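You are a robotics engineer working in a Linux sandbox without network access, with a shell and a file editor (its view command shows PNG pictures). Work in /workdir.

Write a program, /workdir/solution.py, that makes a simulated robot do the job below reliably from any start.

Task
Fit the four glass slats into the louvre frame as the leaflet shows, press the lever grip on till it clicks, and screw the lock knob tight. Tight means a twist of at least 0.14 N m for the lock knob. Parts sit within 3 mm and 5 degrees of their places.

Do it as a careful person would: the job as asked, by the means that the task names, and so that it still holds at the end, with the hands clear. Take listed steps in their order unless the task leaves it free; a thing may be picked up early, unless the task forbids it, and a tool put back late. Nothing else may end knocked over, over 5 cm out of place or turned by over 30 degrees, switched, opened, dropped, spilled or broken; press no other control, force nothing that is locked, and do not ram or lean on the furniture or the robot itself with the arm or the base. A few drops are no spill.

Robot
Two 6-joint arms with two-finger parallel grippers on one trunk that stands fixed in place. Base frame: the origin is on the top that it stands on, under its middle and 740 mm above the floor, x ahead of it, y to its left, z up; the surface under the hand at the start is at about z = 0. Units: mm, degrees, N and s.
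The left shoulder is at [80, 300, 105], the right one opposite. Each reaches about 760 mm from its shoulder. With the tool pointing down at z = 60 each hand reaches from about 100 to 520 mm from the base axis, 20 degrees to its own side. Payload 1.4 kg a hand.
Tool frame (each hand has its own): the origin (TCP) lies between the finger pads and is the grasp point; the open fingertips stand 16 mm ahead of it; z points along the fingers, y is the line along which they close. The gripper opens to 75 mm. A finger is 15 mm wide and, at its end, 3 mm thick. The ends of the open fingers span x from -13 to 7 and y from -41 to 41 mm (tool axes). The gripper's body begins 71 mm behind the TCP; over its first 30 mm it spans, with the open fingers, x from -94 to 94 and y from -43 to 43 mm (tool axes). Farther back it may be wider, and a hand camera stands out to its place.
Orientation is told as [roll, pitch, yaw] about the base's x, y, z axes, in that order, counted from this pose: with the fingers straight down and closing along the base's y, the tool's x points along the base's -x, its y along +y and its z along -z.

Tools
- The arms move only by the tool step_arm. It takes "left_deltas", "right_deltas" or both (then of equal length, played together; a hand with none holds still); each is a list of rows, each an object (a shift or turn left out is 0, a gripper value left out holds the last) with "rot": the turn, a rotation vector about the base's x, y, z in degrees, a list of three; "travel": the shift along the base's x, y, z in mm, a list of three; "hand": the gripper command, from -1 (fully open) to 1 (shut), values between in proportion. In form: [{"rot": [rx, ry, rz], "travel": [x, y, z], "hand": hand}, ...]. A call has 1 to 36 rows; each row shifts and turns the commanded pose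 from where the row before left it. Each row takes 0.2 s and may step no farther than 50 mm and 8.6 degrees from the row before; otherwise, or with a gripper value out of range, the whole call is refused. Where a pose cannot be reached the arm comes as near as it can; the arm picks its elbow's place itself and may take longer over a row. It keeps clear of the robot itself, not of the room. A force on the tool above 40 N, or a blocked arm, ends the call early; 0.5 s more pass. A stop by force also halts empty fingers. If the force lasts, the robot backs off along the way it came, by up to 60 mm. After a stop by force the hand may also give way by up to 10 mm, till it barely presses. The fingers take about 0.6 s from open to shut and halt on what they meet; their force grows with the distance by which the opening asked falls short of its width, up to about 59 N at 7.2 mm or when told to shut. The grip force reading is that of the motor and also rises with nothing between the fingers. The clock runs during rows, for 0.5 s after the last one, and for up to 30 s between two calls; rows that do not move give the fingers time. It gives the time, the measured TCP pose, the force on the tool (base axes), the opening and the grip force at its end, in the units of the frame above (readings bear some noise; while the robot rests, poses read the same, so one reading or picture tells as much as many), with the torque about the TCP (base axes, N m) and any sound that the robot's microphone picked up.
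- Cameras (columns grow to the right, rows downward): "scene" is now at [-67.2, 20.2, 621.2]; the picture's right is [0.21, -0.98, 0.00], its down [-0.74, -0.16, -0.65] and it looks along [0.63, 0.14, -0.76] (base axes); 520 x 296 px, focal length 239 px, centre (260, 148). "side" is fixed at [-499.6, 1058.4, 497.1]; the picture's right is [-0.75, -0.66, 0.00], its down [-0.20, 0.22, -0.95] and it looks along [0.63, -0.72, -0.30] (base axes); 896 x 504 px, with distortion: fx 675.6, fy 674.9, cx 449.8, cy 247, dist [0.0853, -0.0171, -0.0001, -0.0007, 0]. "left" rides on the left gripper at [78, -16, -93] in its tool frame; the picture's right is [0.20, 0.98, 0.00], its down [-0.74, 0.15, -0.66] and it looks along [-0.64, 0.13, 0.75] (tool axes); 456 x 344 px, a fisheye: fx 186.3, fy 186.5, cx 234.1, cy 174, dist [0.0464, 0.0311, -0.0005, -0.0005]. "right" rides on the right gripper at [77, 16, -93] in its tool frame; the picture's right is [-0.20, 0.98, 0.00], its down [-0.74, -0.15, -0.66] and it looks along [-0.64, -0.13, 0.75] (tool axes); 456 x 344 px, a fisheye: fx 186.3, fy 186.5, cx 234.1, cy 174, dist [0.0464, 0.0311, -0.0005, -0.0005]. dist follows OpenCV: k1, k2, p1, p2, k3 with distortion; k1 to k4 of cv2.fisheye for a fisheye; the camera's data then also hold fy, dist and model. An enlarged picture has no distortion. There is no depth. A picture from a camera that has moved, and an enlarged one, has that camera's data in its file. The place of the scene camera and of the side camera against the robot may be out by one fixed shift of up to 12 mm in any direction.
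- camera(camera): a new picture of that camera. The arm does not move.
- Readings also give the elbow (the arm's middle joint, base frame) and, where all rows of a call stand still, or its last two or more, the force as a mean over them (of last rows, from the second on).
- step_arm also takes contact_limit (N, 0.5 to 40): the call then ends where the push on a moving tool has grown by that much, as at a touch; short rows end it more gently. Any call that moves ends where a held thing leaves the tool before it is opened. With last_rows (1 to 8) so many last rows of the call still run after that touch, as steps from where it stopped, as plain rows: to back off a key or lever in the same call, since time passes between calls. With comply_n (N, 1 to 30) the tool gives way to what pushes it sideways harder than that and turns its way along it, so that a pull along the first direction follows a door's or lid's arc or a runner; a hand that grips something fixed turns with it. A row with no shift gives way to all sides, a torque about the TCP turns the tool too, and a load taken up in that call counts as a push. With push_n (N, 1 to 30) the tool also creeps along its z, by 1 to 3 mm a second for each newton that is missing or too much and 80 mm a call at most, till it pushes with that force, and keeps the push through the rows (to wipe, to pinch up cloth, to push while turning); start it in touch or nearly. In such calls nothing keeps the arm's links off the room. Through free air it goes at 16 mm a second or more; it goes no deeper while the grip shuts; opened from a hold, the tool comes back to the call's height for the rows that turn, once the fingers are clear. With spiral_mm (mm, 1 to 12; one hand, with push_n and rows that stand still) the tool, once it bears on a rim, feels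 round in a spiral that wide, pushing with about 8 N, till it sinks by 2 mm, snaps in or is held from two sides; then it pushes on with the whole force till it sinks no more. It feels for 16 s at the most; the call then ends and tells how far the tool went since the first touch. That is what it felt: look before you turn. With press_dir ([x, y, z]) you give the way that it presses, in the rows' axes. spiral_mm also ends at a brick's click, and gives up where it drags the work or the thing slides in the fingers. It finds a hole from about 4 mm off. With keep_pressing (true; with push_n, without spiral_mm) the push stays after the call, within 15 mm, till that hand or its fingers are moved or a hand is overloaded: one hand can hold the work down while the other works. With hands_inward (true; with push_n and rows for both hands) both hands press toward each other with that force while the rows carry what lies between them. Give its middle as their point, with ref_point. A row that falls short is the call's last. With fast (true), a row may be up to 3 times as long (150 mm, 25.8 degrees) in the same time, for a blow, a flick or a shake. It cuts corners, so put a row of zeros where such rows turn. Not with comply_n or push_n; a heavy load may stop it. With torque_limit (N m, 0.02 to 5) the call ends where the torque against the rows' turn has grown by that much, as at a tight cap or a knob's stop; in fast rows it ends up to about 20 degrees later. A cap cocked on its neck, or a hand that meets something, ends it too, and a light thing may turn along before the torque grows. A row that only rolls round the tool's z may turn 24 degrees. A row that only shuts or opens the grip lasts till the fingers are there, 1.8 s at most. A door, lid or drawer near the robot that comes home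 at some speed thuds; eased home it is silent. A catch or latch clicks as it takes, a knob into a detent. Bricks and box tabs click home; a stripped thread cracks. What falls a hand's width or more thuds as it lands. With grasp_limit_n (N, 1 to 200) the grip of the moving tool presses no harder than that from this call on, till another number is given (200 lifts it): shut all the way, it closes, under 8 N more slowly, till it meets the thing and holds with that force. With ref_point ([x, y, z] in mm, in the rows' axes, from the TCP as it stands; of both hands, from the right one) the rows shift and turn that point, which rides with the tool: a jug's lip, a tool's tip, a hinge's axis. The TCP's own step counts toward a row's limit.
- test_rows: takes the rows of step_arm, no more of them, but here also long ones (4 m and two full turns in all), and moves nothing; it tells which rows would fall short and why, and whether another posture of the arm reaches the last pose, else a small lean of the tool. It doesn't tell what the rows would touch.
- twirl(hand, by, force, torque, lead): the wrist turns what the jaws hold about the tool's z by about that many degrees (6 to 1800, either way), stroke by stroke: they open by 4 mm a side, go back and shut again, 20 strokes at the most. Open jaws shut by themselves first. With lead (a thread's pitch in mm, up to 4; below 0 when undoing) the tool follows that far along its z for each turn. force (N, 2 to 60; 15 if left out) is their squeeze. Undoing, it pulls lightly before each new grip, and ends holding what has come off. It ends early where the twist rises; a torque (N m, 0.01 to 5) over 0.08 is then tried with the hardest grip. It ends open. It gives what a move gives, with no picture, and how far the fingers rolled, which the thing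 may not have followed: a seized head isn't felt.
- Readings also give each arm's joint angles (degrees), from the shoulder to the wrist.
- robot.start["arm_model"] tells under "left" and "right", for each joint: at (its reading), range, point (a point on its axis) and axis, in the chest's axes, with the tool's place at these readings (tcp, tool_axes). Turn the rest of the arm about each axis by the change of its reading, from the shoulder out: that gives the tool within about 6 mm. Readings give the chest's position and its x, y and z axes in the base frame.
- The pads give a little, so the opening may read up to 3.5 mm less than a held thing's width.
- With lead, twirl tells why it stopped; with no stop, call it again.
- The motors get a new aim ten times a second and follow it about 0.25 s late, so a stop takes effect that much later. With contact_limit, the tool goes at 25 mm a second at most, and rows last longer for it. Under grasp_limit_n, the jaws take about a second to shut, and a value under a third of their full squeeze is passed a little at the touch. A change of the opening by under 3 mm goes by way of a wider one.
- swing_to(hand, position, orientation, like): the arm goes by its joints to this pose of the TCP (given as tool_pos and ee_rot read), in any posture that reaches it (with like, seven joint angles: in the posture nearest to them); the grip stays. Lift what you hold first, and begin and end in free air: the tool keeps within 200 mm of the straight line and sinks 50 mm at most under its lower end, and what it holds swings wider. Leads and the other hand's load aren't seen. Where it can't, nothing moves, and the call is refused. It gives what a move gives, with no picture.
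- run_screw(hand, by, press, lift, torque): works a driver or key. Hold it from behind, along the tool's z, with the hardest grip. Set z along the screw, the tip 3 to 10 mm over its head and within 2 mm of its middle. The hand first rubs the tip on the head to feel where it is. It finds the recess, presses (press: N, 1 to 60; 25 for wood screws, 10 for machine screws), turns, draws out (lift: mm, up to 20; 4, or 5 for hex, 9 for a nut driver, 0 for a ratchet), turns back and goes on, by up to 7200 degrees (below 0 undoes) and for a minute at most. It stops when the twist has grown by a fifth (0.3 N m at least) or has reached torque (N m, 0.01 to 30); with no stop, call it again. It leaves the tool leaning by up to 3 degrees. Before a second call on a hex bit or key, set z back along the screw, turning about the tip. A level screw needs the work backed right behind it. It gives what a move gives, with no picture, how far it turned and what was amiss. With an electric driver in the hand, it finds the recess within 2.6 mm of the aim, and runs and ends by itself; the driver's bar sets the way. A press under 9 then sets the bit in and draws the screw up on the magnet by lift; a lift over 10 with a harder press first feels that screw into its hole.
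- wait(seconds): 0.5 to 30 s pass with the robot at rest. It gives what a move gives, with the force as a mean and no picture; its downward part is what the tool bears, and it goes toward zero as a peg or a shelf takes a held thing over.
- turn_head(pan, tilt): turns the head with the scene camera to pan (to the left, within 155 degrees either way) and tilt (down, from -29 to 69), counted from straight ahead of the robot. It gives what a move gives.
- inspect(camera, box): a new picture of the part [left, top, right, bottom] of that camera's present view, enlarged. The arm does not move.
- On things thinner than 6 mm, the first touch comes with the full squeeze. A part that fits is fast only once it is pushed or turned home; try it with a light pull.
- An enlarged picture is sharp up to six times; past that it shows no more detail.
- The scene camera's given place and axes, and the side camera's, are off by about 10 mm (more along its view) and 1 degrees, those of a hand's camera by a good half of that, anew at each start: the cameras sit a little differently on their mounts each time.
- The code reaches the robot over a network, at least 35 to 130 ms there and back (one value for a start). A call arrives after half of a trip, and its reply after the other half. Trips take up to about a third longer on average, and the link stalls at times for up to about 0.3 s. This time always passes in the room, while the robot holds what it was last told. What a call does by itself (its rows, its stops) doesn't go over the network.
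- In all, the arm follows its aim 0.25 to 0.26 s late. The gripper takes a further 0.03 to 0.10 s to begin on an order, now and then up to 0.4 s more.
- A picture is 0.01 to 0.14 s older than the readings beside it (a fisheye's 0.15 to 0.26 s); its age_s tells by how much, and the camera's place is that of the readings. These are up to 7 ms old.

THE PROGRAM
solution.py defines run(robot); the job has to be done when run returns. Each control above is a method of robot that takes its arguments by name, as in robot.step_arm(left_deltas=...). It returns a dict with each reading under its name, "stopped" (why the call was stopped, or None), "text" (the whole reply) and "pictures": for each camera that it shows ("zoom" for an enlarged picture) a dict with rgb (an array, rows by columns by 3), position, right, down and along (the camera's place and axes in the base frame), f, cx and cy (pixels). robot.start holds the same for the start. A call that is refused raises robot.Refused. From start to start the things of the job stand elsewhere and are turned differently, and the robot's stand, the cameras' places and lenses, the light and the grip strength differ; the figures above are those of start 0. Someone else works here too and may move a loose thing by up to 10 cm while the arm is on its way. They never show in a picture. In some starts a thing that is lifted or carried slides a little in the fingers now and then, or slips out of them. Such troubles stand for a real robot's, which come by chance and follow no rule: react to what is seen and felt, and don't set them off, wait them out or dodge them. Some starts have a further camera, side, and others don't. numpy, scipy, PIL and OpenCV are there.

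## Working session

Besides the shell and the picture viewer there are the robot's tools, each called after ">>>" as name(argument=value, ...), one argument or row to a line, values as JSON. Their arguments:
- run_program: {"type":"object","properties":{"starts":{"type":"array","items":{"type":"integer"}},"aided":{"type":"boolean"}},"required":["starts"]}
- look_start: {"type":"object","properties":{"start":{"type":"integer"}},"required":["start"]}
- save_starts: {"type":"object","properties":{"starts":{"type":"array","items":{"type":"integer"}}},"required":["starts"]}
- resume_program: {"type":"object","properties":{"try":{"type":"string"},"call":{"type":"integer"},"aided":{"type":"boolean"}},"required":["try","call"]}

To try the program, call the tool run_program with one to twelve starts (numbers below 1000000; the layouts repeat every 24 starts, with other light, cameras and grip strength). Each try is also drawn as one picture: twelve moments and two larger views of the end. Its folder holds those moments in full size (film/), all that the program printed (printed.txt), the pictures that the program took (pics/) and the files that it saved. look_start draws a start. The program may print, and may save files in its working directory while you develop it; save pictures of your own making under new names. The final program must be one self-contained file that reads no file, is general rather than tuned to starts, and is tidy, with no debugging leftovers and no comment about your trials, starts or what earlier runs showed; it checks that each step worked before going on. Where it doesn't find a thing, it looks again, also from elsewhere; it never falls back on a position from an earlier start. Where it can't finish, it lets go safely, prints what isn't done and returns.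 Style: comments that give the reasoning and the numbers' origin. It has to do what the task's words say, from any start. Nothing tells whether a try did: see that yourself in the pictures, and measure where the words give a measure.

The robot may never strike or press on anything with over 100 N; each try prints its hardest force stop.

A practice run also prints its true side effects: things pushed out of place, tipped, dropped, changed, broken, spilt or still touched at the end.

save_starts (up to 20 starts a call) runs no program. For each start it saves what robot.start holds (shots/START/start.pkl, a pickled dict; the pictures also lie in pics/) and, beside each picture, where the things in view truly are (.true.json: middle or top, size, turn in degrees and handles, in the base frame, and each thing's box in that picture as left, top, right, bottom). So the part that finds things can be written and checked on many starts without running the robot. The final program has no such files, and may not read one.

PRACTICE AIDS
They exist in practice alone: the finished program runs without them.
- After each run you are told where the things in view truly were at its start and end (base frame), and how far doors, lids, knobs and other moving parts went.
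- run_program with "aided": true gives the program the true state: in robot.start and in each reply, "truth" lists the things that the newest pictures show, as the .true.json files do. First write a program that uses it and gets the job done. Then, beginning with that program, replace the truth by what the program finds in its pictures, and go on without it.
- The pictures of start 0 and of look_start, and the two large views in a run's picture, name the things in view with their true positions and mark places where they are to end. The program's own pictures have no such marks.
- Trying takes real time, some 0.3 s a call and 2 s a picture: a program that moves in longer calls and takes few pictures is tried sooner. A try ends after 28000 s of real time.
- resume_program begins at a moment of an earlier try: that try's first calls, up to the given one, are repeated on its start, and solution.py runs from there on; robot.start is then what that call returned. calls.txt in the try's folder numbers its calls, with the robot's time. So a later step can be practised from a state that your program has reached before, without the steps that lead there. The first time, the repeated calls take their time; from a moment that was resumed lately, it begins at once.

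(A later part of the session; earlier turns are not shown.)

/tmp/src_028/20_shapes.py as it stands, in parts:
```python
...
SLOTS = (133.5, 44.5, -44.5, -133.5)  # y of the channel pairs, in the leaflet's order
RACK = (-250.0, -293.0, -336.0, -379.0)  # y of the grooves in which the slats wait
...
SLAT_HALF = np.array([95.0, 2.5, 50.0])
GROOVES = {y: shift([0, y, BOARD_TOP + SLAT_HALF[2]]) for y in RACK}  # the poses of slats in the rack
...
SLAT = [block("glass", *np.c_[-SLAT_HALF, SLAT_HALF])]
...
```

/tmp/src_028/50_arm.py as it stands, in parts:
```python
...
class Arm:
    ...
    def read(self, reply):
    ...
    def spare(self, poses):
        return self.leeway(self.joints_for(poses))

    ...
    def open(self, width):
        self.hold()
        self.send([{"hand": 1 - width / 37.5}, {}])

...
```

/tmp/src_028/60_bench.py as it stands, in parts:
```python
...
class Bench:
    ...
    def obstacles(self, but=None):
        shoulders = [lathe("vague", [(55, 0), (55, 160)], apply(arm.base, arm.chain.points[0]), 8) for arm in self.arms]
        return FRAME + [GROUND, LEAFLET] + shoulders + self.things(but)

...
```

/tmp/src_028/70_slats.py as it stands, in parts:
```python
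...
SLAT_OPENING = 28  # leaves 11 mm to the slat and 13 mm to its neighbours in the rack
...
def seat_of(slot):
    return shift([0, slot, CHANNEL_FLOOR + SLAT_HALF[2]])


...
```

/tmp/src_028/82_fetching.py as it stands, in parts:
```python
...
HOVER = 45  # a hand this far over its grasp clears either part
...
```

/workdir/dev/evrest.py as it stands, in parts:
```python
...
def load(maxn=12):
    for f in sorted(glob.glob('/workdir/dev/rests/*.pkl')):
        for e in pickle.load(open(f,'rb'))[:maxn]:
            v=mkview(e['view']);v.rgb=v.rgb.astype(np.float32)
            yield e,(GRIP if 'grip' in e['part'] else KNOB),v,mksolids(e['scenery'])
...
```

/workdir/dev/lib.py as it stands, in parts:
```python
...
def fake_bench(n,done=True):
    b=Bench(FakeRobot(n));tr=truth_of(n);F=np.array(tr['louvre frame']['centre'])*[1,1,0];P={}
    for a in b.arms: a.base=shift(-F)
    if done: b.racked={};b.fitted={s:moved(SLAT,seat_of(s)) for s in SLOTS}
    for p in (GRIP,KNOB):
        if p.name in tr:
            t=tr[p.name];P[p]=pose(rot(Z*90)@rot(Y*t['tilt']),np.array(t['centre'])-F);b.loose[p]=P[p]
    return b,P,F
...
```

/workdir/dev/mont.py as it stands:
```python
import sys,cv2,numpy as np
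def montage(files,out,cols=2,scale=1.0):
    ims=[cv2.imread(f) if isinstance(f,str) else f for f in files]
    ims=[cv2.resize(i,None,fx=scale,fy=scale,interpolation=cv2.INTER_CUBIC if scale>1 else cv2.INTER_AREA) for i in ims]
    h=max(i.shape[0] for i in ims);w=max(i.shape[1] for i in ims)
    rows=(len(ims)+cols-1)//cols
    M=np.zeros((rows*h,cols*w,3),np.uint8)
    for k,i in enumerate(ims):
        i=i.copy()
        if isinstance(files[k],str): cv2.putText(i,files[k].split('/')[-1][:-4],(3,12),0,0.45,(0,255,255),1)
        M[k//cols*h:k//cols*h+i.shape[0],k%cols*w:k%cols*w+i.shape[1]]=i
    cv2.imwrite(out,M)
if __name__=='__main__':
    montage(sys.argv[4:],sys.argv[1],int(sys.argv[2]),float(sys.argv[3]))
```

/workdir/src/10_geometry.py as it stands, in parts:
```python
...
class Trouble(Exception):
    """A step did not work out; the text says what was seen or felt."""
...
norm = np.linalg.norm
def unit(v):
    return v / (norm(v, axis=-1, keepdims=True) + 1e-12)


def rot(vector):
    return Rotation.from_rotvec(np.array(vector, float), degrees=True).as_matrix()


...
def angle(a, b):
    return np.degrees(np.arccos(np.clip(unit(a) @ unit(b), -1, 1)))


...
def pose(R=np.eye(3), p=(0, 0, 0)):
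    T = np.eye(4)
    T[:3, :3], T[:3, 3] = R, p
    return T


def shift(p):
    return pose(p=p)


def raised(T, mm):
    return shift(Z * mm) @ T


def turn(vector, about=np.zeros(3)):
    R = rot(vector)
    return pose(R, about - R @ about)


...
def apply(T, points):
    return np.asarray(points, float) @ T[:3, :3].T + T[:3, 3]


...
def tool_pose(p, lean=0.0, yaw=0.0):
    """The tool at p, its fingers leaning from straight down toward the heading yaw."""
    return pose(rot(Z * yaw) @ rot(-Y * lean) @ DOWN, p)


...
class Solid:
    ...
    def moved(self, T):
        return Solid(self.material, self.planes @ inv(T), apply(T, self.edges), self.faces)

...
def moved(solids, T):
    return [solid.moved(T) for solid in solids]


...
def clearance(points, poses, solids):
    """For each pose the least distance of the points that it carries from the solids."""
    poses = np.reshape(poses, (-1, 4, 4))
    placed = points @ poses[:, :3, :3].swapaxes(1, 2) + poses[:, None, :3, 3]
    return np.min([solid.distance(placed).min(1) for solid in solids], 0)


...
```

View /tmp/a.png

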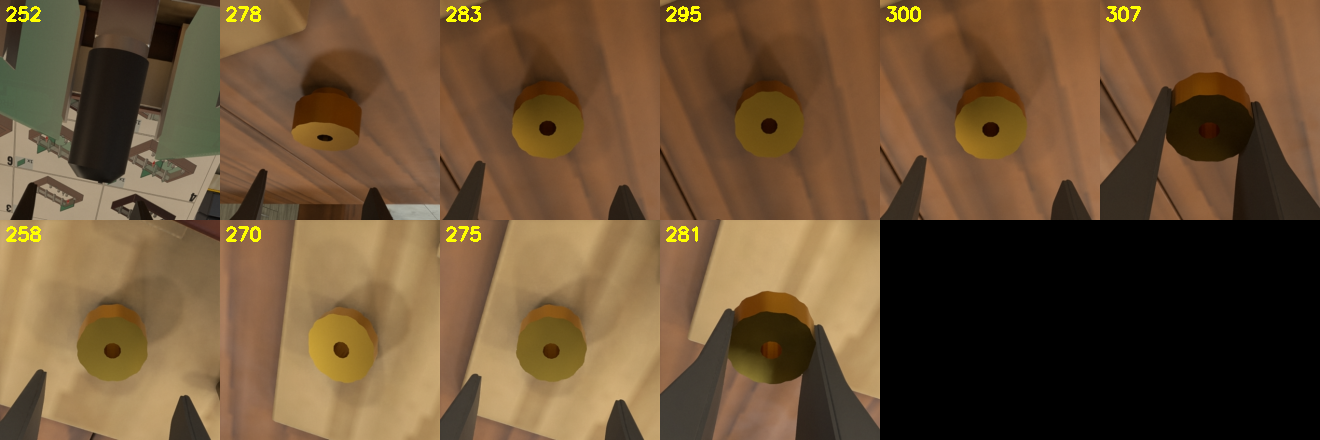

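```bash
cd /workdir; cat /tmp/t7.py; cat dev/lib.py; grep -h LANDED runs/029_*/log.txt | cut -c1-330; cat dev/slips.py
```

```text
exec(open('/workdir/dev/lib.py').read())
ims=[];out={}
for d in sorted(glob.glob('/workdir/runs/029_*')):
    D=pickle.load(open(d+'/views.pkl','rb'));k=D['k']
    odd=[s for s in D['slats'] if not(abs(s[0][0])<3 and (abs(s[0][2]-72)<1 or abs(s[0][2]-62)<1))][0]
    b,P,F=fake_bench(int(d[-3:])%24,False);b.racked={y:GROOVES[y] for y in RACK[k+1:]};b.fitted={s:moved(SLAT,seat_of(s)) for s in SLOTS[:k]}
    arm=b.arms[D['side']=='right'];V=[mkview(v) for v in D['views'][1:]];t0=time.time()
    G=[Greens(v,FRAME+b.things()+moved(fingers(75)+knuckles(75)+[PALM],v.at@inv(arm.mount))) for v in V]
    T,votes=best_voted(G,-250);t1=time.time()-t0
    fit=Fit(V,SLAT,T,spread(3,2),FRAME+b.things(),3);U=fit.T;out[d[-3:]]=(k,U)
    print(d[-3:],odd,T[:3,3]-odd[0],'%.0f/%.0f'%(votes,sum((g.votes>0).sum() for g in G)),U[:3,3]-odd[0],'%.0f'%angle(U[:3,2],Z),'%.2f %d %.1fs'%(fit.support,fit.count,t1),U[:3,0])
pickle.dump(out,open('/tmp/fallen.pkl','wb'))
import glob,json,pickle,sys,time,os
os.environ.setdefault('OMP_NUM_THREADS','1');os.environ.setdefault('OPENBLAS_NUM_THREADS','1')
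for _f in sorted(glob.glob('/workdir/src/[1-8]*.py')): exec(compile(open(_f).read(),_f,'exec'))
def log(*a): print(*a)
sys.path.insert(0,'/workdir/dev')
from mont import montage
np.set_printoptions(precision=2,suppress=True,linewidth=220)
def loadpic(f):
    d=json.load(open(f[:-4]+'.json')); d['rgb']=cv2.imread(f)[...,::-1].copy(); return d
def overlay(view,items,scale=2,text=''):
    im=cv2.resize(np.ascontiguousarray(view.rgb[...,::-1]).astype(np.uint8),None,fx=scale,fy=scale,interpolation=cv2.INTER_CUBIC)
    for body,T,others in items:
        o=Outline(view,body,T,list(others),4)
        if len(o.points)<1: continue
        off,lk=o.nearest_edges(2)
        for p,ok in zip(o.pixels,(abs(off)<1.2)&(lk>.15)):
            cv2.circle(im,tuple(np.round(((p+.5)*scale-.5)*16).astype(int)),14,(255,255,0) if ok else (255,0,255),-1,cv2.LINE_AA,4)
    cv2.putText(im,text,(3,14),0,0.5,(0,255,255),1)
    return im
def rpy(a): return Rotation.from_euler('xyz',a,degrees=True).as_matrix()@DOWN
def mkview(d):
    v=View.__new__(View);v.__dict__.update(d);return v
def bgr(v): return np.ascontiguousarray(v.rgb[...,::-1]).astype(np.uint8)
def mksolids(L): return [Solid(**d) for d in L]
class FakeRobot:
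    def __init__(s,n): s.start=pickle.load(open(f'/workdir/shots/{n}/start.pkl','rb'))
def truth_of(n):
    out={}
    for f in glob.glob(f'/workdir/shots/{n}/pics/*.true.json'):
        d=json.load(open(f))
        for t in (d if isinstance(d,list) else d.get('things',[])): out[t['name']]=t
    return out
def fake_bench(n,done=True):
    b=Bench(FakeRobot(n));tr=truth_of(n);F=np.array(tr['louvre frame']['centre'])*[1,1,0];P={}
    for a in b.arms: a.base=shift(-F)
    if done: b.racked={};b.fitted={s:moved(SLAT,seat_of(s)) for s in SLOTS}
    for p in (GRIP,KNOB):
        if p.name in tr:
            t=tr[p.name];P[p]=pose(rot(Z*90)@rot(Y*t['tilt']),np.array(t['centre'])-F);b.loose[p]=P[p]
    return b,P,F
def true_of(*n): return ''
99 260s f42 LANDED 2 left [ -28. -185.  217.] [(array([  21., -208.,   59.]), 23, -90.0), (array([   0., -379.,   62.]), 0, -90.0)]
42 102s f19 LANDED 0 left [ 22. -67. 229.] [(array([  21., -120.,   68.]), 90, 7.0), (array([   0., -293.,   62.]), 0, -90.0), (array([   0., -336.,   62.]), 0, -90.0), (array([   0., -379.,   62.]), 0, -90.0)]
41 103s f20 LANDED 0 left [   8. -150.  220.] [(array([  49., -214.,   56.]), 31, -90.0), (array([   0., -293.,   62.]), 0, -90.0), (array([   0., -336.,   62.]), 0, -90.0), (array([   0., -379.,   62.]), 0, -90.0)]
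151 374s f82 LANDED 3 right [  -4. -242.  201.] [(array([  24., -288.,   48.]), 49, -90.0)]
42 110s f21 LANDED 0 left [  20. -168.  207.] [(array([  25., -204.,   61.]), 14, -90.0), (array([   0., -293.,   62.]), 0, -90.0), (array([   0., -336.,   62.]), 0, -90.0), (array([   0., -379.,   62.]), 0, -90.0)]
44 109s f25 LANDED 0 left [ -32. -246.  196.] [(array([   3., -218.,   67.]), 51, -90.0), (array([   0., -293.,   62.]), 0, -90.0), (array([   0., -336.,   62.]), 0, -90.0), (array([   0., -379.,   62.]), 0, -90.0)]
69 177s f29 LANDED 1 left [   9. -208.  210.] [(array([  23., -244.,   48.]), 51, -90.0), (array([   0., -336.,   62.]), 0, -90.0), (array([   0., -379.,   62.]), 0, -90.0)]
68 170s f30 LANDED 1 left [  -8. -259.  178.] [(array([   9., -247.,   37.]), 90, 95.0), (array([   0., -336.,   62.]), 0, -90.0), (array([   0., -379.,   62.]), 0, -90.0)]
116 313s f67 LANDED 2 right [  -8. -133.  234.] [(array([  26., -125.,   69.]), 90, -177.0), (array([   0., -379.,   62.]), 0, -90.0)]
178 431s f101 LANDED 3 right [   2. -287.  187.] [(array([  22., -399.,   30.]), 121, 90.0)]
146 371s f80 LANDED 3 right [   1. -292.  180.] [(array([  16., -386.,   37.]), 90, 88.0)]
70 181s f30 LANDED 1 left [  14. -192.  200.] [(array([  18., -215.,   68.]), 47, -90.0), (array([   0., -336.,   62.]), 0, -90.0), (array([   0., -379.,   62.]), 0, -90.0)]
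"""slips.py RUN...: how far held things slid against the told tool pose (aided runs)"""
import pickle,glob,sys,numpy as np
from scipy.spatial.transform import Rotation as Ro
np.set_printoptions(precision=0,suppress=True,linewidth=200)
for d in sorted(sum((glob.glob(f'/workdir/runs/{a}*/rec.pkl') for a in sys.argv[1:]),[])):
    rec=pickle.load(open(d,'rb'));out=[];n=0
    for s in('left','right'):
        last=None
        for i,(name,k,r) in enumerate(rec):
            if s+'_width' not in r or s+'_deltas' not in k: continue
            if r.get('stopped'): out.append(f'{i}:STOP {r["stopped"][:22]}')
            p=np.array(r[s+'_tool_pos']);T=[t for t in r.get('truth') or [] if t['name'] in('glass slat','lever grip','lock knob')]
            if r[s+'_grip_force']>25 and T:
                t=min(T,key=lambda t:np.linalg.norm(t['centre']-p));o=Ro.from_euler('xyz',r[s+'_ee_rot'],degrees=True).inv().apply(t['centre']-p)
                n+=last is None
                if last is None: t0=r['time']
                elif np.linalg.norm(o-last)>4: out.append(f'{i}:{t["name"][-4:]}{o-last} +{r["time"]-t0:.0f}s w{r[s+"_width"]}')
                last=o
            else: last=None
    print(d.split('/')[-2],n,'; '.join(out).replace('.]',']').replace('. ',' ').replace('  ',' '))
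```

```bash
cd /workdir; cat > /tmp/t8.py <<'E'
exec(open('/workdir/dev/lib.py').read())
est=pickle.load(open('/tmp/fallen.pkl','rb'))
L={'168':(2,[21,-208,59],-23),'172':(0,[49,-214,56],-31),'174':(0,[25,-204,61],-14),'175':(0,[3,-218,67],-51)}
cases={}
for n,(k,U) in est.items():
    if n in L: U=pose(rot(X*L[n][2]),L[n][1])
    cases[n]=(k,U)
pickle.dump(cases,open('/workdir/dev/fallen_cases.pkl','wb'))
ch=np.array(list(itertools.product(range(-80,-19,15),range(15,66,10),(0,180),(0,180),(26,18,10,5))))
G=np.array([turn(X*f)@turn(Z*yaw)@tool_pose([x,0,50-bite],lean) for x,lean,yaw,f,bite in ch])
for n,(k,U) in cases.items():
    out=[]
    for lay in (0,4,5,6,7,9,10,11,13,22):
        b,P,F=fake_bench(lay,False);b.loose={};b.racked={y:GROOVES[y] for y in RACK[k+1:]};b.fitted={s:moved(SLAT,seat_of(s)) for s in SLOTS[:k]}
        s=''
        for arm in b.arms:
            ok=(arm.spare(U@G)>0)&(arm.spare(U@shift(Z*40)@G)>0)
            r=ok.sum()
            hull=arm.hull(20); i=np.flatnonzero(ok)
            if len(i): i=i[(clearance(hull,G[i],SLAT)>3)&(clearance(hull,U@G[i],b.obstacles())>2)]
            c=len(i)
            d=g=0
            if len(i):
                d=((arm.spare(raised(seat_of(SLOTS[k]),103)@G[i])>0)&(arm.spare(seat_of(SLOTS[k])@G[i])>0)).sum()
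                al=[turn(X*f)@turn(Z*yaw) for f in(0,180) for yaw in (0,180)]
                d=max(((arm.spare(raised(seat_of(SLOTS[k]),103)@A@G[i])>0)&(arm.spare(seat_of(SLOTS[k])@A@G[i])>0)&((A@G[i])[:,2,2]<0)).sum() for A in al)
                g=max(((arm.spare(raised(GROOVES[y],42)@A@G[i])>0)&(arm.spare(GROOVES[y]@A@G[i])>0)&((A@G[i])[:,2,2]<0)).sum() for A in al for y in RACK[:k+1])
            s+=arm.side[0].upper() if d else arm.side[0] if g else '-' if c else '.' if r else '_'
            if g: s+=str(ch[i,4].max())
        out.append('%-7s'%s)
    print(n,k,U[:3,3].round(),'%3.0f'%angle(U[:3,2],Z),''.join(out))
E
time python3 /tmp/t8.py
```

```text
168 2 [  21. -208.   59.]  23 L5R5   L5.    L5R5   L5R5   L5r5   L5r5   L5r5   L5R5   L5R5   L5r5   
169 0 [  21. -121.   67.]  90 __     __     __     __     __     ._     __     __     __     __     
172 0 [  49. -214.   56.]  31 ..     ..     ..     ..     ..     ..     ..     ..     ..     ..     
173 3 [  24. -289.   48.] 130 ..     ..     ..     ..     ..     ..     ..     ..     ..     ..     
174 0 [  25. -204.   61.]  14 L10r10 L10r10 L10r10 L10r10 L10r10 L10r10 L10r10 L10r10 L10r10 L10r10 
175 0 [   3. -218.   67.]  51 ..     ._     ..     ..     ..     ._     ._     ..     ..     ..     
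177 1 [  25. -247.   44.]  51 ..     ._     ..     ..     ..     ..     ..     ..     ..     ..     
178 1 [   9. -251.   34.]  91 __     __     ._     ._     __     __     __     ._     ._     __     
179 2 [  27. -126.   69.]  90 __     __     __     __     __     __     __     __     __     __     
181 3 [  22. -400.   30.] 121 ..     ..     ..     ..     ..     ..     ..     ..     ..     ..     
182 3 [  17. -387.   36.]  91 ._     __     __     __     ._     __     __     __     ._     ._     
190 1 [  19. -215.   68.]  47 ..     ._     ..     ..     ..     ._     ._     ..     ..     ..     
real	0m45.771s
user	0m44.566s
sys	0m1.088s
```

```bash
cd /workdir; ls runs | cut -c1-3 | uniq -c | awk '{printf "%s:%s ",$2,$1}'; echo; python3 dev/slips.py 022 023 024 025 026 027 028 | cut -c1-230
```

```text
003:1 004:1 005:1 006:1 007:1 008:4 009:3 010:2 011:2 012:2 013:2 014:2 015:1 016:10 017:1 018:1 019:11 020:2 021:1 022:1 023:11 024:11 025:2 026:11 027:11 028:12 029:12 030:12 
022_start53 0 27:STOP stopped in row 3 (righ; 32:STOP stopped in row 3 (righ; 38:STOP stopped in row 2 (righ
023_start48 4 25:slat[-4 0 -4] +3s w4.8; 27:slat[ -1 -16  4] +11s w4.8; 59:slat[ -2 -11  4] +11s w4.8; 70:slat[-5 -0 -0] +34s w4.8; 105:slat[-6 -6 3] +11s w4.8; 145:slat[11 -9 -4] +11s w4.8
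023_start52 8 26:slat[ 2 13 -1] +12s w4.8; 58:slat[ 6 10 3] +12s w4.8; 86:slat[6 7 3] +10s w4.8; 112:slat[7 1 3] +10s w4.8; 149:grip[-2 -9 7] +12s w18.8; 189:knob[ 4 -1 -5] +8s w26.0; 214:knob[-9 -7 10] +12s w26.6; 215:knob[ 3 -5 
023_start53 7 32:slat[-11 -11  7] +13s w4.8; 193:grip[-26 16 -1] +12s w18.4; 194:grip[5 2 2] +15s w18.4; 231:knob[ 4 19 -5] +13s w26.4; 232:knob[-3 3 3] +18s w26.4; 98:slat[-7 -3 -4] +12s w4.8; 126:slat[-5 -3 -4] +11s w4.8; 150:sl
023_start55 4 123:slat[-5 1 -2] +11s w4.8
023_start57 7 27:slat[ -4 -14  2] +12s w4.6; 58:slat[ -5 -12  2] +11s w4.6; 59:slat[-4 -0 -3] +14s w4.6; 84:slat[-3 -6 5] +11s w4.6; 189:grip[0 6 1] +12s w18.9; 227:knob[-2 8 1] +13s w26.5; 128:slat[-8 3 0] +11s w4.6
023_start58 7 27:slat[-5 -1 1] +12s w4.8; 80:slat[-17  1 -18] +3s w4.5; 199:knob[-4 4 1] +12s w25.9
023_start59 2 32:slat[-5 -9 3] +13s w4.6; 45:slat[4 2 0] +47s w4.6; 79:slat[ 9 -1 -2] +12s w4.6; 85:slat[-13  3  5] +25s w4.6; 96:slat[11 -3 -3] +61s w4.6; 102:slat[-13  4  6] +75s w4.6; 113:slat[12 -4 -4] +110s w4.6; 119:slat[-13
023_start61 10 27:slat[ 0 -9 5] +11s w4.7; 56:slat[ 2 -6 5] +11s w4.7; 168:grip[-5 6 2] +12s w18.7; 210:knob[-2 5 -1] +12s w27.0; 330:STOP stopped in row 5 (left; 355:STOP stopped in row 5 (left; 98:slat[ 2 -2 -4] +12s w4.7; 126:s
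023_start64 4 27:slat[-4 7 -0] +12s w4.7; 53:slat[-3 5 -2] +11s w4.7; 86:slat[-0 4 -1] +12s w4.7; 130:slat[ 5 -1 -0] +11s w4.7
023_start67 4 27:slat[ 1 -7 5] +11s w4.7; 57:slat[ 2 -6 6] +11s w4.7; 96:slat[-4 -2 -3] +11s w4.7
023_start69 4 27:slat[ -9 -22  2] +11s w4.7; 56:slat[-11 -13  5] +12s w4.7; 88:slat[-7 -7 5] +11s w4.7
024_start72 5 27:slat[ -6 -15 -0] +11s w4.8; 28:slat[-4 -1 -3] +12s w4.8; 56:slat[ -2 -11  4] +11s w4.8; 91:slat[-1 -7 4] +11s w4.8; 178:STOP stopped in row 9 (left; 178:grip[-20  3 -73] +6s w0.0; 130:slat[ 7 -9 -5] +10s w4.8
024_start73 9 28:slat[-3 5 1] +11s w4.8; 193:knob[-2 0 5] +11s w26.5; 215:knob[-6 -2 5] +7s w25.8; 237:knob[ 1 -3 5] +12s w26.2; 238:knob[ 4 -0 -2] +18s w26.2; 120:slat[-4 7 1] +10s w4.8
024_start74 7 27:slat[ 2 -6 5] +11s w4.7; 57:slat[ 2 -6 4] +11s w4.7; 94:slat[ 3 -3 4] +11s w4.7; 181:grip[-3 4 1] +11s w18.8; 221:knob[-4 3 -1] +12s w26.9; 141:slat[-3 4 -0] +11s w4.7
024_start75 15 27:slat[ -6 -11  3] +12s w4.8; 53:slat[-5 -7 4] +11s w4.8; 81:slat[-3 -4 4] +12s w4.8; 164:grip[ 2 11 -1] +12s w18.8; 201:knob[ 7 5 -1] +12s w26.8
024_start78 1 25:slat[-9 44 -3] +3s w4.8; 27:slat[-38 -38 12] +12s w4.6; 47:slat[ 11 -46 12] +85s w10.6
024_start79 9 184:grip[-4 2 2] +13s w18.7; 185:grip[-2 0 4] +20s w18.7; 236:knob[-6 2 0] +12s w26.8; 124:slat[-4 2 -2] +11s w4.7
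024_start83 7 32:slat[-9 -7 5] +12s w4.8; 192:grip[-20 13  4] +12s w19.0; 235:knob[-3 18 -1] +12s w25.8; 236:knob[-5 2 0] +17s w25.8; 84:slat[ 5 -1 -3] +12s w4.8; 114:slat[ 17 -12 -3] +11s w4.8; 147:slat[ 14 -19 -3] +10s w4.8
024_start84 7 27:slat[-15 -15 -3] +11s w4.8; 55:slat[-10 -7  1] +11s w4.8; 82:slat[-6 -3 3] +11s w4.8; 184:grip[-3 17 1] +12s w18.8; 220:knob[ 3 14 0] +12s w26.2; 221:knob[-3 4 2] +17s w26.2; 127:slat[-6 1 -3] +10s w4.8
024_start88 8 27:slat[-6 5 -0] +11s w4.6; 54:slat[-3 5 -1] +11s w4.6; 157:grip[-7 -6 9] +10s w18.9; 178:grip[ 4 -2 -1] +12s w18.6; 121:slat[ 5 -1 -0] +10s w4.6
024_start91 8 27:slat[ 1 -8 6] +11s w4.7; 55:slat[ 3 -5 6] +11s w4.7; 183:grip[-2 5 0] +12s w18.7; 220:knob[-2 5 -0] +12s w26.9; 97:slat[-4 -1 -2] +11s w4.7
024_start93 8 27:slat[ -9 -22  3] +12s w4.8; 56:slat[-11 -14  4] +11s w4.8; 87:slat[-8 -7 5] +11s w4.8; 163:grip[ 0 -10  1] +7s w18.5; 184:grip[ 2 24 -2] +12s w18.9; 185:grip[ 3 -0 2] +15s w18.9; 223:knob[ 5 13 -0] +12s w25.5; 224
025_start2 0 
025_start3 0 
026_start100 10 25:slat[-11 -2 -21] +3s w4.7; 27:slat[-14  0 -15] +6s w4.1; 29:slat[ 5 16 3] +16s w4.1; 56:slat[-10 -1 -20] +3s w4.7; 59:slat[ 6 11 2] +14s w4.7; 84:slat[6 6 3] +11s w4.7; 92:slat[-1 1 -5] +30s w4.7; 110:slat[5 3 3
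026_start101 7 27:slat[ -9 -13  6] +12s w4.7; 171:grip[-25 15 -0] +12s w18.6; 172:grip[5 2 2] +15s w18.6; 208:knob[ 8 16 -4] +12s w26.4; 209:knob[-8 7 2] +18s w26.4; 74:slat[-11 -3 -4] +12s w4.7; 110:slat[-6 -3 -4] +11s w4.7; 134:
026_start103 8 189:grip[-3 3 2] +13s w18.7; 232:knob[-7 2 1] +12s w26.9; 128:slat[-5 1 -2] +11s w4.7
026_start105 7 29:slat[ -1 -13  4] +12s w4.8; 56:slat[ -1 -11  6] +11s w4.8; 85:slat[-3 -8 6] +11s w4.8; 122:slat[-0 -6 6] +11s w4.8; 156:grip[2 7 1] +12s w18.9; 195:knob[-1 8 0] +13s w26.5
026_start106 7 26:slat[-6 -1 0] +12s w4.7; 52:slat[ -9  1 -14] +3s w4.7; 54:slat[-9 -0 -2] +12s w4.7; 81:slat[ -8  1 -14] +3s w4.7; 83:slat[-5 2 -2] +10s w4.7; 189:knob[-4 4 2] +12s w25.7
026_start109 2 27:slat[ -0 -10  5] +11s w4.5; 60:slat[-8 -5 4] +12s w4.5; 70:slat[-4 -1 -2] +38s w4.5
026_start113 7 27:slat[ 6 -15  8] +12s w4.6; 55:slat[ 4 -11  8] +12s w4.6; 167:grip[-10  3  2] +12s w18.6; 205:knob[-10  1 -2] +12s w26.7; 94:slat[ 8 -3 -1] +11s w4.6; 129:slat[ 8 -9 -0] +10s w4.6
026_start118 8 27:slat[-2 -7 2] +12s w4.8; 56:slat[-2 -6 4] +11s w4.8; 84:slat[-0 -4 5] +11s w4.8; 110:slat[ 2 -3 4] +11s w4.8; 147:grip[0 6 1] +12s w18.9
026_start72 5 27:slat[ -1 -14  4] +11s w4.8; 54:slat[ -2 -11  4] +11s w4.8; 79:slat[-1 -7 4] +11s w4.8; 156:grip[-1 12 -4] +12s w18.9; 157:grip[-7 8 -2] +19s w18.9; 180:grip[-4 -2 -0] +58s w18.9; 119:slat[10 -9 -4] +10s w4.8
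026_start78 10 25:slat[ 2 42 5] +3s w4.8; 27:slat[-26 -36  8] +12s w4.8; 57:slat[ 3 42 3] +3s w4.8; 59:slat[-19 -13 10] +12s w4.8; 71:slat[4 3 0] +43s w4.8; 170:STOP stopped in row 22 (lef; 170:grip[ -78  69 -112] +9s w0.0; 190:gr
026_start96 5 27:slat[ -1 -15  4] +12s w4.7; 54:slat[ -2 -10  4] +12s w4.7; 81:slat[ 0 -6 4] +11s w4.7; 200:grip[ 0 12 -3] +12s w18.7; 201:grip[-7 7 -3] +19s w18.7; 220:grip[-4 -3 -0] +54s w18.7; 116:slat[-28 -3 -14] +3s w4.7; 119
027_start109 14 27:slat[ 0 -9 5] +11s w4.5; 54:slat[-0 -6 5] +11s w4.5; 159:grip[-4 5 2] +11s w18.5; 195:knob[-2 5 -0] +12s w26.9; 228:knob[-8 -1 -0] +4s w26.2; 236:knob[ 0 -11 -3] +4s w26.2; 241:knob[ 0 -11 -2] +4s w26.2; 245:kno
027_start120 8 25:slat[-18 -0 -22] +3s w4.6; 28:slat[ -1 -16  3] +14s w4.6; 57:slat[ -2 -10  4] +11s w4.6; 81:slat[ 0 -6 4] +11s w4.6; 160:grip[-1 12 -3] +12s w18.6; 161:grip[-7 7 -3] +19s w18.6; 184:grip[-4 -2 -1] +59s w18.6; 204
027_start121 8 27:slat[-7 5 -1] +12s w4.6; 54:slat[1 5 0] +11s w4.6; 90:slat[-3 3 0] +12s w4.6; 203:STOP stopped in row 27 (lef; 203:knob[-37 -6 -26] +10s w0.0; 221:knob[ 1 -3 3] +13s w26.6; 131:slat[-6 8 2] +11s w4.6
027_start124 8 26:slat[ 4 11 1] +12s w4.7; 52:slat[ 6 10 3] +12s w4.7; 79:slat[6 6 2] +11s w4.7; 104:slat[6 2 4] +10s w4.7; 141:grip[-3 -9 8] +12s w18.9; 177:slat[-63 149 -1] +3s w0.0; 196:knob[-5 2 3] +12s w27.0; 197:knob[ 2 -2 -
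027_start127 8 187:grip[-3 4 2] +13s w18.7; 188:grip[-4 0 3] +21s w18.7; 226:knob[-6 2 0] +12s w26.8; 124:slat[-5 2 -2] +11s w4.7
027_start134 7 27:slat[-5 -9 4] +11s w4.8; 163:grip[-5 9 1] +12s w19.0; 199:knob[-10 -1 -3] +12s w26.9; 69:slat[ 4 -1 -1] +12s w4.8; 100:slat[ 6 -4 -2] +11s w4.8; 126:slat[ 4 -5 -2] +9s w4.8
027_start135 7 27:slat[10 12 3] +12s w4.8; 56:slat[12 6 4] +11s w4.8; 81:slat[12 2 4] +11s w4.8; 164:grip[ 4 -13 -1] +12s w18.6; 204:knob[-8 -1 -1] +12s w26.4; 205:knob[ 6 -2 -4] +17s w26.4; 126:slat[ 5 -8 -4] +11s w4.8
027_start136 8 27:slat[-6 5 1] +12s w4.8; 55:slat[-3 5 -2] +11s w4.8; 158:grip[-6 -6 9] +10s w18.9; 179:grip[ 4 -2 -0] +12s w18.9; 123:slat[5 0 0] +10s w4.8
027_start140 7 29:slat[4 5 4] +12s w4.8; 57:slat[5 1 6] +11s w4.8; 86:slat[5 1 4] +12s w4.8; 192:grip[ 2 -5 1] +12s w19.0; 232:knob[-3 -5 1] +12s w26.9; 127:slat[ 4 -2 -1] +11s w4.8
027_start141 8 28:slat[ -9 -22  2] +12s w4.6; 57:slat[-10 -12  4] +11s w4.6; 86:slat[-7 -7 5] +11s w4.6; 159:grip[ 1 -10  0] +7s w18.6; 181:grip[ 1 23 -1] +12s w18.8; 182:grip[3 1 2] +15s w18.8; 219:knob[ 4 15 0] +12s w26.7; 220:k
027_start143 8 27:slat[12 24 -4] +11s w4.8; 56:slat[16 15 -1] +11s w4.8; 83:slat[14 7 -1] +11s w4.8; 162:grip[ -0 -27  1] +11s w18.5; 199:knob[ -0 -5 -40] +3s w0.0; 217:knob[-21 -18 12] +12s w26.5; 218:knob[ 0 1 -4] +14s w26.5; 12
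028_start144 8 27:slat[ -1 -14  3] +11s w4.8; 55:slat[-2 -9 4] +11s w4.8; 89:slat[ 0 -6 4] +11s w4.8; 177:grip[-2 14 -5] +13s w19.0; 178:grip[-5 5 -1] +20s w19.0; 197:grip[-3 -3 0] +54s w18.8; 214:knob[-7 -5 -7] +10s w26.5; 237:kn
028_start146 7 27:slat[-1 -6 2] +12s w4.7; 59:slat[ 1 -6 5] +11s w4.7; 85:slat[-24  1 -14] +3s w4.3; 90:slat[ 3 -3 4] +14s w4.3; 167:grip[-2 4 1] +12s w18.7; 207:knob[-5 3 -1] +12s w27.0; 130:slat[-3 4 -1] +10s w4.7
028_start147 11 27:slat[ -5 -10  2] +12s w4.8; 31:slat[-4 0 -4] +20s w4.8; 59:slat[-6 -6 2] +11s w4.8; 89:slat[-3 -4 5] +12s w4.8; 173:grip[ 2 11 -1] +12s w18.8; 230:knob[ 7 5 -0] +12s w26.9; 130:slat[-20 -1 -10] +3s w4.8
028_start149 7 27:slat[-10 -13  6] +12s w4.8; 159:grip[-7 21 -1] +12s w18.8; 192:knob[ 1  0 -10] +3s w25.8; 195:knob[ 4 8 -4] +13s w25.8; 196:knob[ -8 -15 -1] +20s w25.8; 69:slat[-6 -2 -5] +12s w4.8; 98:slat[-5 -4 -5] +11s w4.8; 1
028_start150 4 25:slat[-8 43 -5] +3s w4.6; 27:slat[-26 -38  9] +11s w4.6; 56:slat[ 2 41 3] +3s w4.6; 60:slat[-17 -12 10] +12s w4.6; 69:slat[ 4 2 -1] +33s w4.6; 72:slat[-4 -3 0] +37s w4.6; 83:slat[ 5 2 -1] +66s w4.6; 111:slat[-4 0 
028_start153 7 27:slat[ -1 -13  3] +12s w4.5; 58:slat[ -2 -11  5] +11s w4.5; 84:slat[-6 -7 3] +10s w4.5; 110:slat[ 1 -4 6] +10s w4.5; 149:grip[1 8 1] +11s w18.9; 194:knob[-2 8 1] +13s w26.2
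028_start154 7 26:slat[-4 -1 1] +12s w4.6; 155:grip[4 3 1] +11s w19.0; 197:knob[-6 3 1] +12s w25.5
028_start155 7 28:slat[ -7 -10  3] +11s w4.7; 176:grip[-9 18 2] +12s w18.9; 216:knob[-0 18 -1] +12s w26.7; 217:knob[-6 2 0] +17s w26.7; 76:slat[ 9 -1 -3] +12s w4.7; 108:slat[ 15 -13 -3] +11s w4.7; 138:slat[ 13 -20 -2] +10s w4.7
028_start156 7 27:slat[-5 0 -6] +3s w4.7; 29:slat[-14 -14 -2] +12s w4.7; 58:slat[-10 -10  3] +11s w4.7; 88:slat[-10 -4  2] +12s w4.7; 167:grip[-3 17 2] +12s w18.9; 214:knob[-17 12  2] +12s w25.8
028_start161 7 28:slat[ 5 -14  7] +12s w4.7; 55:slat[ 4 -12  9] +11s w4.7; 161:grip[-9 2 1] +12s w18.7; 201:knob[-11  1 -1] +12s w26.9; 99:slat[10 -4 -0] +11s w4.7; 126:slat[ 9 -9 -0] +10s w4.7
028_start163 8 29:slat[ 2 -8 5] +11s w4.8; 57:slat[ 2 -6 6] +11s w4.8; 161:grip[ 3 -3 -1] +7s w18.5; 183:grip[-2 4 0] +12s w19.0; 226:knob[-3 4 -0] +13s w26.8; 96:slat[-4 -1 -4] +11s w4.8
028_start166 7 27:slat[-2 -7 2] +12s w4.8; 57:slat[-2 -5 4] +11s w4.8; 83:slat[-1 -4 4] +11s w4.8; 126:slat[ 2 -3 4] +11s w4.8; 161:grip[-0 6 2] +12s w18.7
```

```bash
cd /workdir; grep -n -B14 -A3 -m1 "TROUBLE" runs/028_start150/log.txt | cut -c1-260; echo; sed -n 1,200p runs/026_start100/log.txt | awk '$1>=23 && $1<=30' | cut -c1-220; python3 dev/slips.py 01 020 021 | grep -o "[0-9]*_start[0-9]*\|[0-9]*:[a-z]*\[[^]]*\] +[0-9]*s w0[.0-9]*" | grep -B1 w0
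```

```text
133-128 327s f81 creep [-41.52 -43.29 156.48] [0.84 0.53 0.29] [-0.05 -0.5   0.85 -1.05  0.08 -0.07] [-0.3 -2.  -0.6]
134-129 327s f82 look right [-0.7   0.52  1.71  0.07 -0.02  0.2 ] 0.90 387 [0.14 0.17 0.13 0.05 0.06 0.05]
135-129 327s f83 slat [ 0.51 -0.11  0.09 -0.08  0.03 -0.08] 1.00 76 1.00 [  0.51 -44.61  72.09] ERR [-0.5  0.4  0.1]
136-129 327s f83 plan right -30.00 30.00 [135.08 124.71  67.88  94.97] [13.13 20.19  4.56 29.11] 26.00
137-132 338s f83 creep [ -30. -379.  140.] [ 0.64 -0.15 -0.19] [ 0.25 -0.05  0.14 -0.26  0.53  0.19] [-0.1 -0.2 -0.6]
138-133 338s f84 look right [ 0.38  0.99 -0.93 -0.36  0.41  0.26] 0.81 109 [0.44 0.61 1.01 0.13 0.12 0.09]
139-133 338s f85 slat [ 1.63 -0.03  0.14 -0.04  0.11 -0.11] 0.99 79 1.00 [   1.63 -379.03   62.14] ERR [ 1.6 -0.   0.1]
140-134 342s f85 creep [ -28.46 -379.07  140.14] [ 0.62 -0.01 -1.06] [ 0.07  0.01  0.28 -0.4   0.16 -0.09] [-0.1  0.3  0.1]
141-135 347s f85 creep [ -28.46 -379.07   86.14] [ 0.73 -0.37 -0.45] [-0.07  0.27 -0.08 -0.09  0.06 -0.16] [ 0.7  0.3 -0.1]
142-136 348s f85 width 4.60 59.60
143-137 352s f85 creep [ -28.46 -379.07  126.13] [ 2.28  0.28 -0.34] [ 0.06 -0.01  0.27 -0.81  0.27  0.07] [ 0.3 -0.1 -3. ]
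144-138 352s f86 look right [-0.02 -0.39 -0.63  0.02  0.16 -0.04] 0.80 105 [0.44 0.55 1.03 0.12 0.13 0.1 ]
145-138 352s f87 slat [ 1.1  -0.17 -0.32 -0.06 -0.23  0.26] 0.90 127 1.00 [   3.82 -378.26  102.11] ERR [ 2.8 -0.3  0.1]
146-139 355s f87 TEXT step_arm stopped in row 12 (right hand): the held thing left the tool; the commanded pose is now the measured one
147:140 356s f87 TROUBLE fit_slat Trouble('the right arm stopped in row 12 (right hand): the held thing left the tool; the commanded pose is now the measured one')
148-141 358s f87 bear (0, 0, 0) (0, 0, 0) [  -2.16 -315.99  172.85] 24.11 [1.  0.2 0.4] [ 0.02  0.   -0.01]
149-143 362s f87 creep [  -2.16 -315.99  217.85] [1.49 0.84 1.02] [ 0.12 -0.13  0.08 -0.54  0.22  0.03] [-0.9 -0.1 -1.7]
150-144 362s f88 look right [-0.36  0.29 -1.09 -0.1   0.04  0.06] 0.88 164 [0.54 0.48 0.81 0.11 0.11 0.09]

23 59s f14 creep [ -29.25 -250.37   85.99] [ 0.03 -0.23  0.99] [ 0.02 -0.17  0.01 -0.03  0.02  0.1 ] [ 0.  -1.7  0.6]
24 61s f14 width 4.70 50.30
25 64s f14 creep [ -29.25 -250.37  125.99] [-0.07 -0.09 -0.46] [ 0.07 -0.31  0.53 -0.54  0.12  0.09] [-0.5  1.  -2.7]
26 64s f15 look left [ 0.37 -0.25  0.26  0.02  0.01  0.12] 0.80 254 [0.36 0.34 0.33 0.08 0.09 0.08]
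26 64s f16 slat [ 1.4   0.56 -0.3   1.3   1.8   0.5 ] 0.47 54 0.94 [   1.97 -249.07   99.87] ERR [ 4.   0.9 22.9]
26 64s f17 slat [ -1.98  -0.69 -22.62  -0.24   7.     0.02] 0.82 74 1.00 [  -1.38 -250.25   77.54] ERR [ 0.6 -0.2  0.5]
26 64s f18 slat [ -1.96  -0.65 -22.69  -0.26   7.03   0.04] 0.80 70 1.00 [  -1.35 -250.21   77.46] ERR [ 0.6 -0.2  0.5]
26 64s f19 slat [-7.29 -1.7  -9.68 -2.28 14.46  0.61] 0.70 90 0.94 [  -6.71 -251.28   90.46] ERR [-4.7 -1.3 13.5]
26 64s f20 slat [  3.7   -0.09 -21.91   0.46   5.19  -0.64] 0.83 67 1.00 [   4.31 -249.67   78.26] ERR [6.3 0.3 1.3]
26 64s f21 slat [ -4.56  -1.37 -17.68  -2.2   13.91   0.24] 0.80 90 0.94 [  -3.96 -250.94   82.47] ERR [-2.  -0.9  5.5]
26 64s f22 slat [ -6.37  -1.16 -22.5   -0.68   8.04   0.52] 0.89 85 1.00 [  -5.76 -250.71   77.65] ERR [-3.8 -0.7  0.6]
27 67s f22 creep [ -29.19 -250.01  145.59] [ 1.55 -0.89  0.42] [-0.05 -0.27  0.34 -0.76  0.12  0.  ] [-0.5  0.6 -2.5]
28 69s f22 creep [ -29.19 -250.01  165.59] [ 0.46 -0.52  1.13] [ 0.05 -0.3   0.18 -0.37  0.13  0.1 ] [ 0.8  0.  -2. ]
019_start58
180:knob[ -1  5 -37] +3s w0.0
```

```bash
cd /workdir; cp dev/75_fallen.py src/75_fallen.py; cat >> src/75_fallen.py <<'E'
class Scoop:
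    """A way to pick up the slat at T: a fingertip goes under one edge and tilts it up about the opposite one.

    It ends with the slat between the open fingers at the grasp. edge is that edge's middle in the slat's axes.
    """

    def __init__(self, T, edge, grasp, tilt):
        self.T, self.edge, self.grasp, self.tilt = T, edge, grasp, tilt
        self.up = Y * np.copysign(1, T[2, 1])
        self.end = self.slat(1)

    def slat(self, share):
        return self.T @ turn(np.cross(unit(self.edge), self.up) * self.tilt * share, -self.edge)

    def tool(self, share, back=0):
        """At first only 10 mm of the lower pad reach under the edge, 2 mm clear of it."""
        offset = (1 - share) * ((SLAT_OPENING / 2 - 4) * self.up + 18 * unit(self.edge)) + back * unit(self.edge)
        lag = apply(self.slat(share), self.edge) - apply(self.end, self.edge)
        return shift(lag) @ self.end @ shift(offset) @ self.grasp


def scoops_for(fallen):
    """By a long edge or by an end, always in a grasp with which the slat can be stood in a groove."""
    grasps = [(Z, tool_pose([x, 0, SLAT_HALF[2] - 12], lean)) for x in (-55, -40, -25) for lean in range(5, 56, 10)]
    grasps += [(-X, tool_pose([12 - SLAT_HALF[0], 0, z], lean)) for z in range(-12, 33, 3) for lean in (50, 60, 70)]
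    for flip, (out, grasp), tilt in itertools.product((0 * X, X, Y, Z), grasps, range(0, 51, 10)):
        T = fallen @ turn(180 * flip)
        if T[2, :3] @ out > -0.1 and abs(T[2, :3] @ np.cross(out, Y)) < 0.3:  # that edge is uppermost, and level
            scoop = Scoop(T, out * SLAT_HALF, grasp, tilt)
            if scoop.end[2, :3] @ scoop.up > 0:  # past the upright it would fall over
                yield scoop


def plan_scoop(bench, fallen):
    """The arm, the scoop and the free groove that suit best."""
    scoops, plans = list(scoops_for(fallen)), []
    paths = np.array([[scoop.tool(0, HOVER), scoop.tool(0), scoop.tool(0.5), scoop.tool(1)] for scoop in scoops])
    grasps = np.array([scoop.grasp for scoop in scoops])
    grooves = [GROOVES[y] @ turn(Z * yaw) for y in RACK if y not in bench.racked for yaw in (0, 180)]
    for arm in bench.arms:
        spare = arm.spare(paths).reshape(len(scoops), -1).min(1)
        racking = np.array([np.minimum(arm.spare(T @ grasps), arm.spare(raised(T, 42) @ grasps)) for T in grooves])
        hull, obstacles = arm.hull(SLAT_OPENING), bench.obstacles("fallen")
        for k in np.flatnonzero((spare > 0) & (racking.max(0) > 0)):
            room = clearance(hull, paths[k], obstacles).min()
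            if room > 1:
                comfort = min(room, 6) + min(spare[k], racking[:, k].max(), 8) / 3 - scoops[k].tilt / 10 - norm(scoops[k].edge) / 15
                plans.append((comfort, arm, scoops[k], grooves[racking[:, k].argmax()], room))
    if not plans:
        raise Trouble("no finger gets under the fallen slat")
    return max(plans, key=lambda plan: plan[0])[1:]


E
cat > /tmp/t9.py <<'E'
exec(open('/workdir/dev/lib.py').read())
cases=pickle.load(open('/workdir/dev/fallen_cases.pkl','rb'))
for y in (-290,-300,-310,-320): cases['f%d'%y]=(3,pose(rot(X*90),[15,y,36.5]))
for empty in (0,1):
  for n,(k,U) in cases.items():
    if empty and k==3: continue
    if empty: k=3 if U[1,3]<-190 else 2
    out=[]
    for lay in (0,4,5,7,10,11):
        b,P,F=fake_bench(lay,False);b.loose={};b.racked={y:GROOVES[y] for y in RACK[k+1:]};b.fitted={s:moved(SLAT,seat_of(s)) for s in SLOTS[:k]}
        t0=time.time()
        try:
            arm,s,g,room=plan_scoop(b,U); out.append('%s%s t%2d l%2d r%2.0f'%(arm.side[0],'E' if s.edge[0] else 'L',s.tilt,round(angle(s.grasp[:3,2],-Z)),room))
        except Trouble: out.append('-'*14)
    print('%5s'%n,k,'%3.0f'%angle(U[:3,2],Z),' | '.join(out),'%.1fs'%(time.time()-t0),flush=True)
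E
time python3 /tmp/t9.py
```

```text
  168 2  23 lL t20 l25 r 9 | lL t20 l15 r 9 | lL t20 l55 r10 | lL t20 l25 r 9 | lL t20 l15 r 9 | lL t20 l55 r10 0.5s
  169 0  90 -------------- | lE t50 l50 r 8 | rE t50 l50 r 9 | -------------- | lE t50 l50 r 8 | rE t50 l50 r 6 0.9s
  172 0  31 lL t20 l55 r 6 | lL t20 l55 r 6 | lL t20 l55 r 6 | lL t20 l55 r 6 | lL t20 l55 r 6 | lL t20 l55 r 6 0.4s
  173 3 130 lL t10 l25 r15 | lL t10 l15 r16 | lL t10 l55 r 7 | lL t10 l25 r15 | lL t10 l15 r16 | lL t10 l55 r 7 0.8s
  174 0  14 lL t10 l55 r 4 | lL t10 l55 r 4 | lL t10 l55 r 4 | lL t10 l55 r 4 | lL t10 l55 r 4 | lL t10 l55 r 4 0.3s
  175 0  51 lL t20 l45 r 6 | lL t20 l45 r 6 | rL t20 l45 r 6 | lL t20 l45 r 6 | lL t20 l45 r 6 | lL t20 l55 r 6 0.4s
  177 1  51 lL t40 l35 r 2 | lL t30 l15 r 1 | rL t40 l35 r 2 | lL t40 l35 r 2 | lL t30 l15 r 1 | rL t40 l35 r 2 0.6s
  178 1  91 -------------- | -------------- | -------------- | -------------- | -------------- | -------------- 3.8s
  179 2  90 -------------- | lE t50 l50 r 9 | rE t50 l50 r 9 | -------------- | lE t50 l50 r 9 | -------------- 2.2s
  181 3 121 lL t10 l55 r 6 | lL t10 l55 r 6 | lL t10 l55 r 6 | lL t10 l55 r 6 | lL t10 l55 r 6 | lL t10 l55 r 6 0.9s
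  182 3  91 rL t20 l15 r20 | rL t20 l15 r20 | rL t30 l35 r22 | rL t20 l15 r20 | rL t20 l25 r20 | rL t30 l35 r22 6.2s
  190 1  47 lL t20 l25 r 7 | lL t20 l15 r 7 | lL t20 l55 r 9 | lL t20 l25 r 7 | lL t20 l15 r 7 | lL t20 l55 r 9 0.5s
f-290 3  90 -------------- | -------------- | -------------- | -------------- | -------------- | -------------- 5.5s
f-300 3  90 rL t50 l35 r 3 | rL t50 l35 r 3 | rL t50 l35 r 3 | rL t50 l25 r 3 | rL t50 l45 r 4 | rL t50 l35 r 3 5.7s
f-310 3  90 rL t50 l 5 r 2 | rL t50 l 5 r 2 | rL t50 l 5 r 2 | rL t50 l 5 r 2 | rL t50 l15 r 1 | rL t50 l 5 r 2 6.3s
f-320 3  90 -------------- | -------------- | -------------- | -------------- | -------------- | -------------- 6.7s
  168 3  23 lL t20 l25 r 9 | lL t20 l15 r 9 | lL t20 l55 r10 | lL t20 l25 r 9 | lL t20 l15 r 9 | lL t20 l55 r10 0.7s
  169 2  90 -------------- | lE t50 l50 r 8 | rE t50 l50 r 9 | -------------- | lE t50 l50 r 8 | rE t50 l50 r 6 1.8s
  172 3  31 lL t20 l55 r 6 | lL t20 l55 r 6 | lL t20 l55 r 6 | lL t20 l55 r 6 | lL t20 l55 r 6 | lL t20 l55 r 6 1.2s
  174 3  14 lL t10 l55 r 4 | lL t10 l55 r 4 | lL t10 l55 r 4 | lL t10 l55 r 4 | lL t10 l55 r 4 | lL t10 l55 r 4 0.6s
  175 3  51 lL t20 l45 r 6 | lL t20 l45 r 6 | rL t20 l45 r 6 | lL t20 l45 r 6 | lL t20 l45 r 6 | lL t20 l55 r 6 1.0s
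  177 3  51 lL t40 l35 r 2 | lL t30 l15 r 1 | rL t40 l35 r 2 | lL t40 l35 r 2 | lL t30 l15 r 1 | rL t40 l35 r 2 1.5s
  178 3  91 -------------- | -------------- | -------------- | -------------- | -------------- | -------------- 5.5s
  179 2  90 -------------- | lE t50 l50 r 9 | rE t50 l50 r 9 | -------------- | lE t50 l50 r 9 | -------------- 1.7s
  190 3  47 lL t20 l25 r 7 | lL t20 l15 r 7 | lL t20 l55 r 9 | lL t20 l25 r 7 | lL t20 l15 r 7 | lL t20 l55 r 9 0.8s
real	5m34.278s
user	5m32.335s
sys	0m1.739s
```

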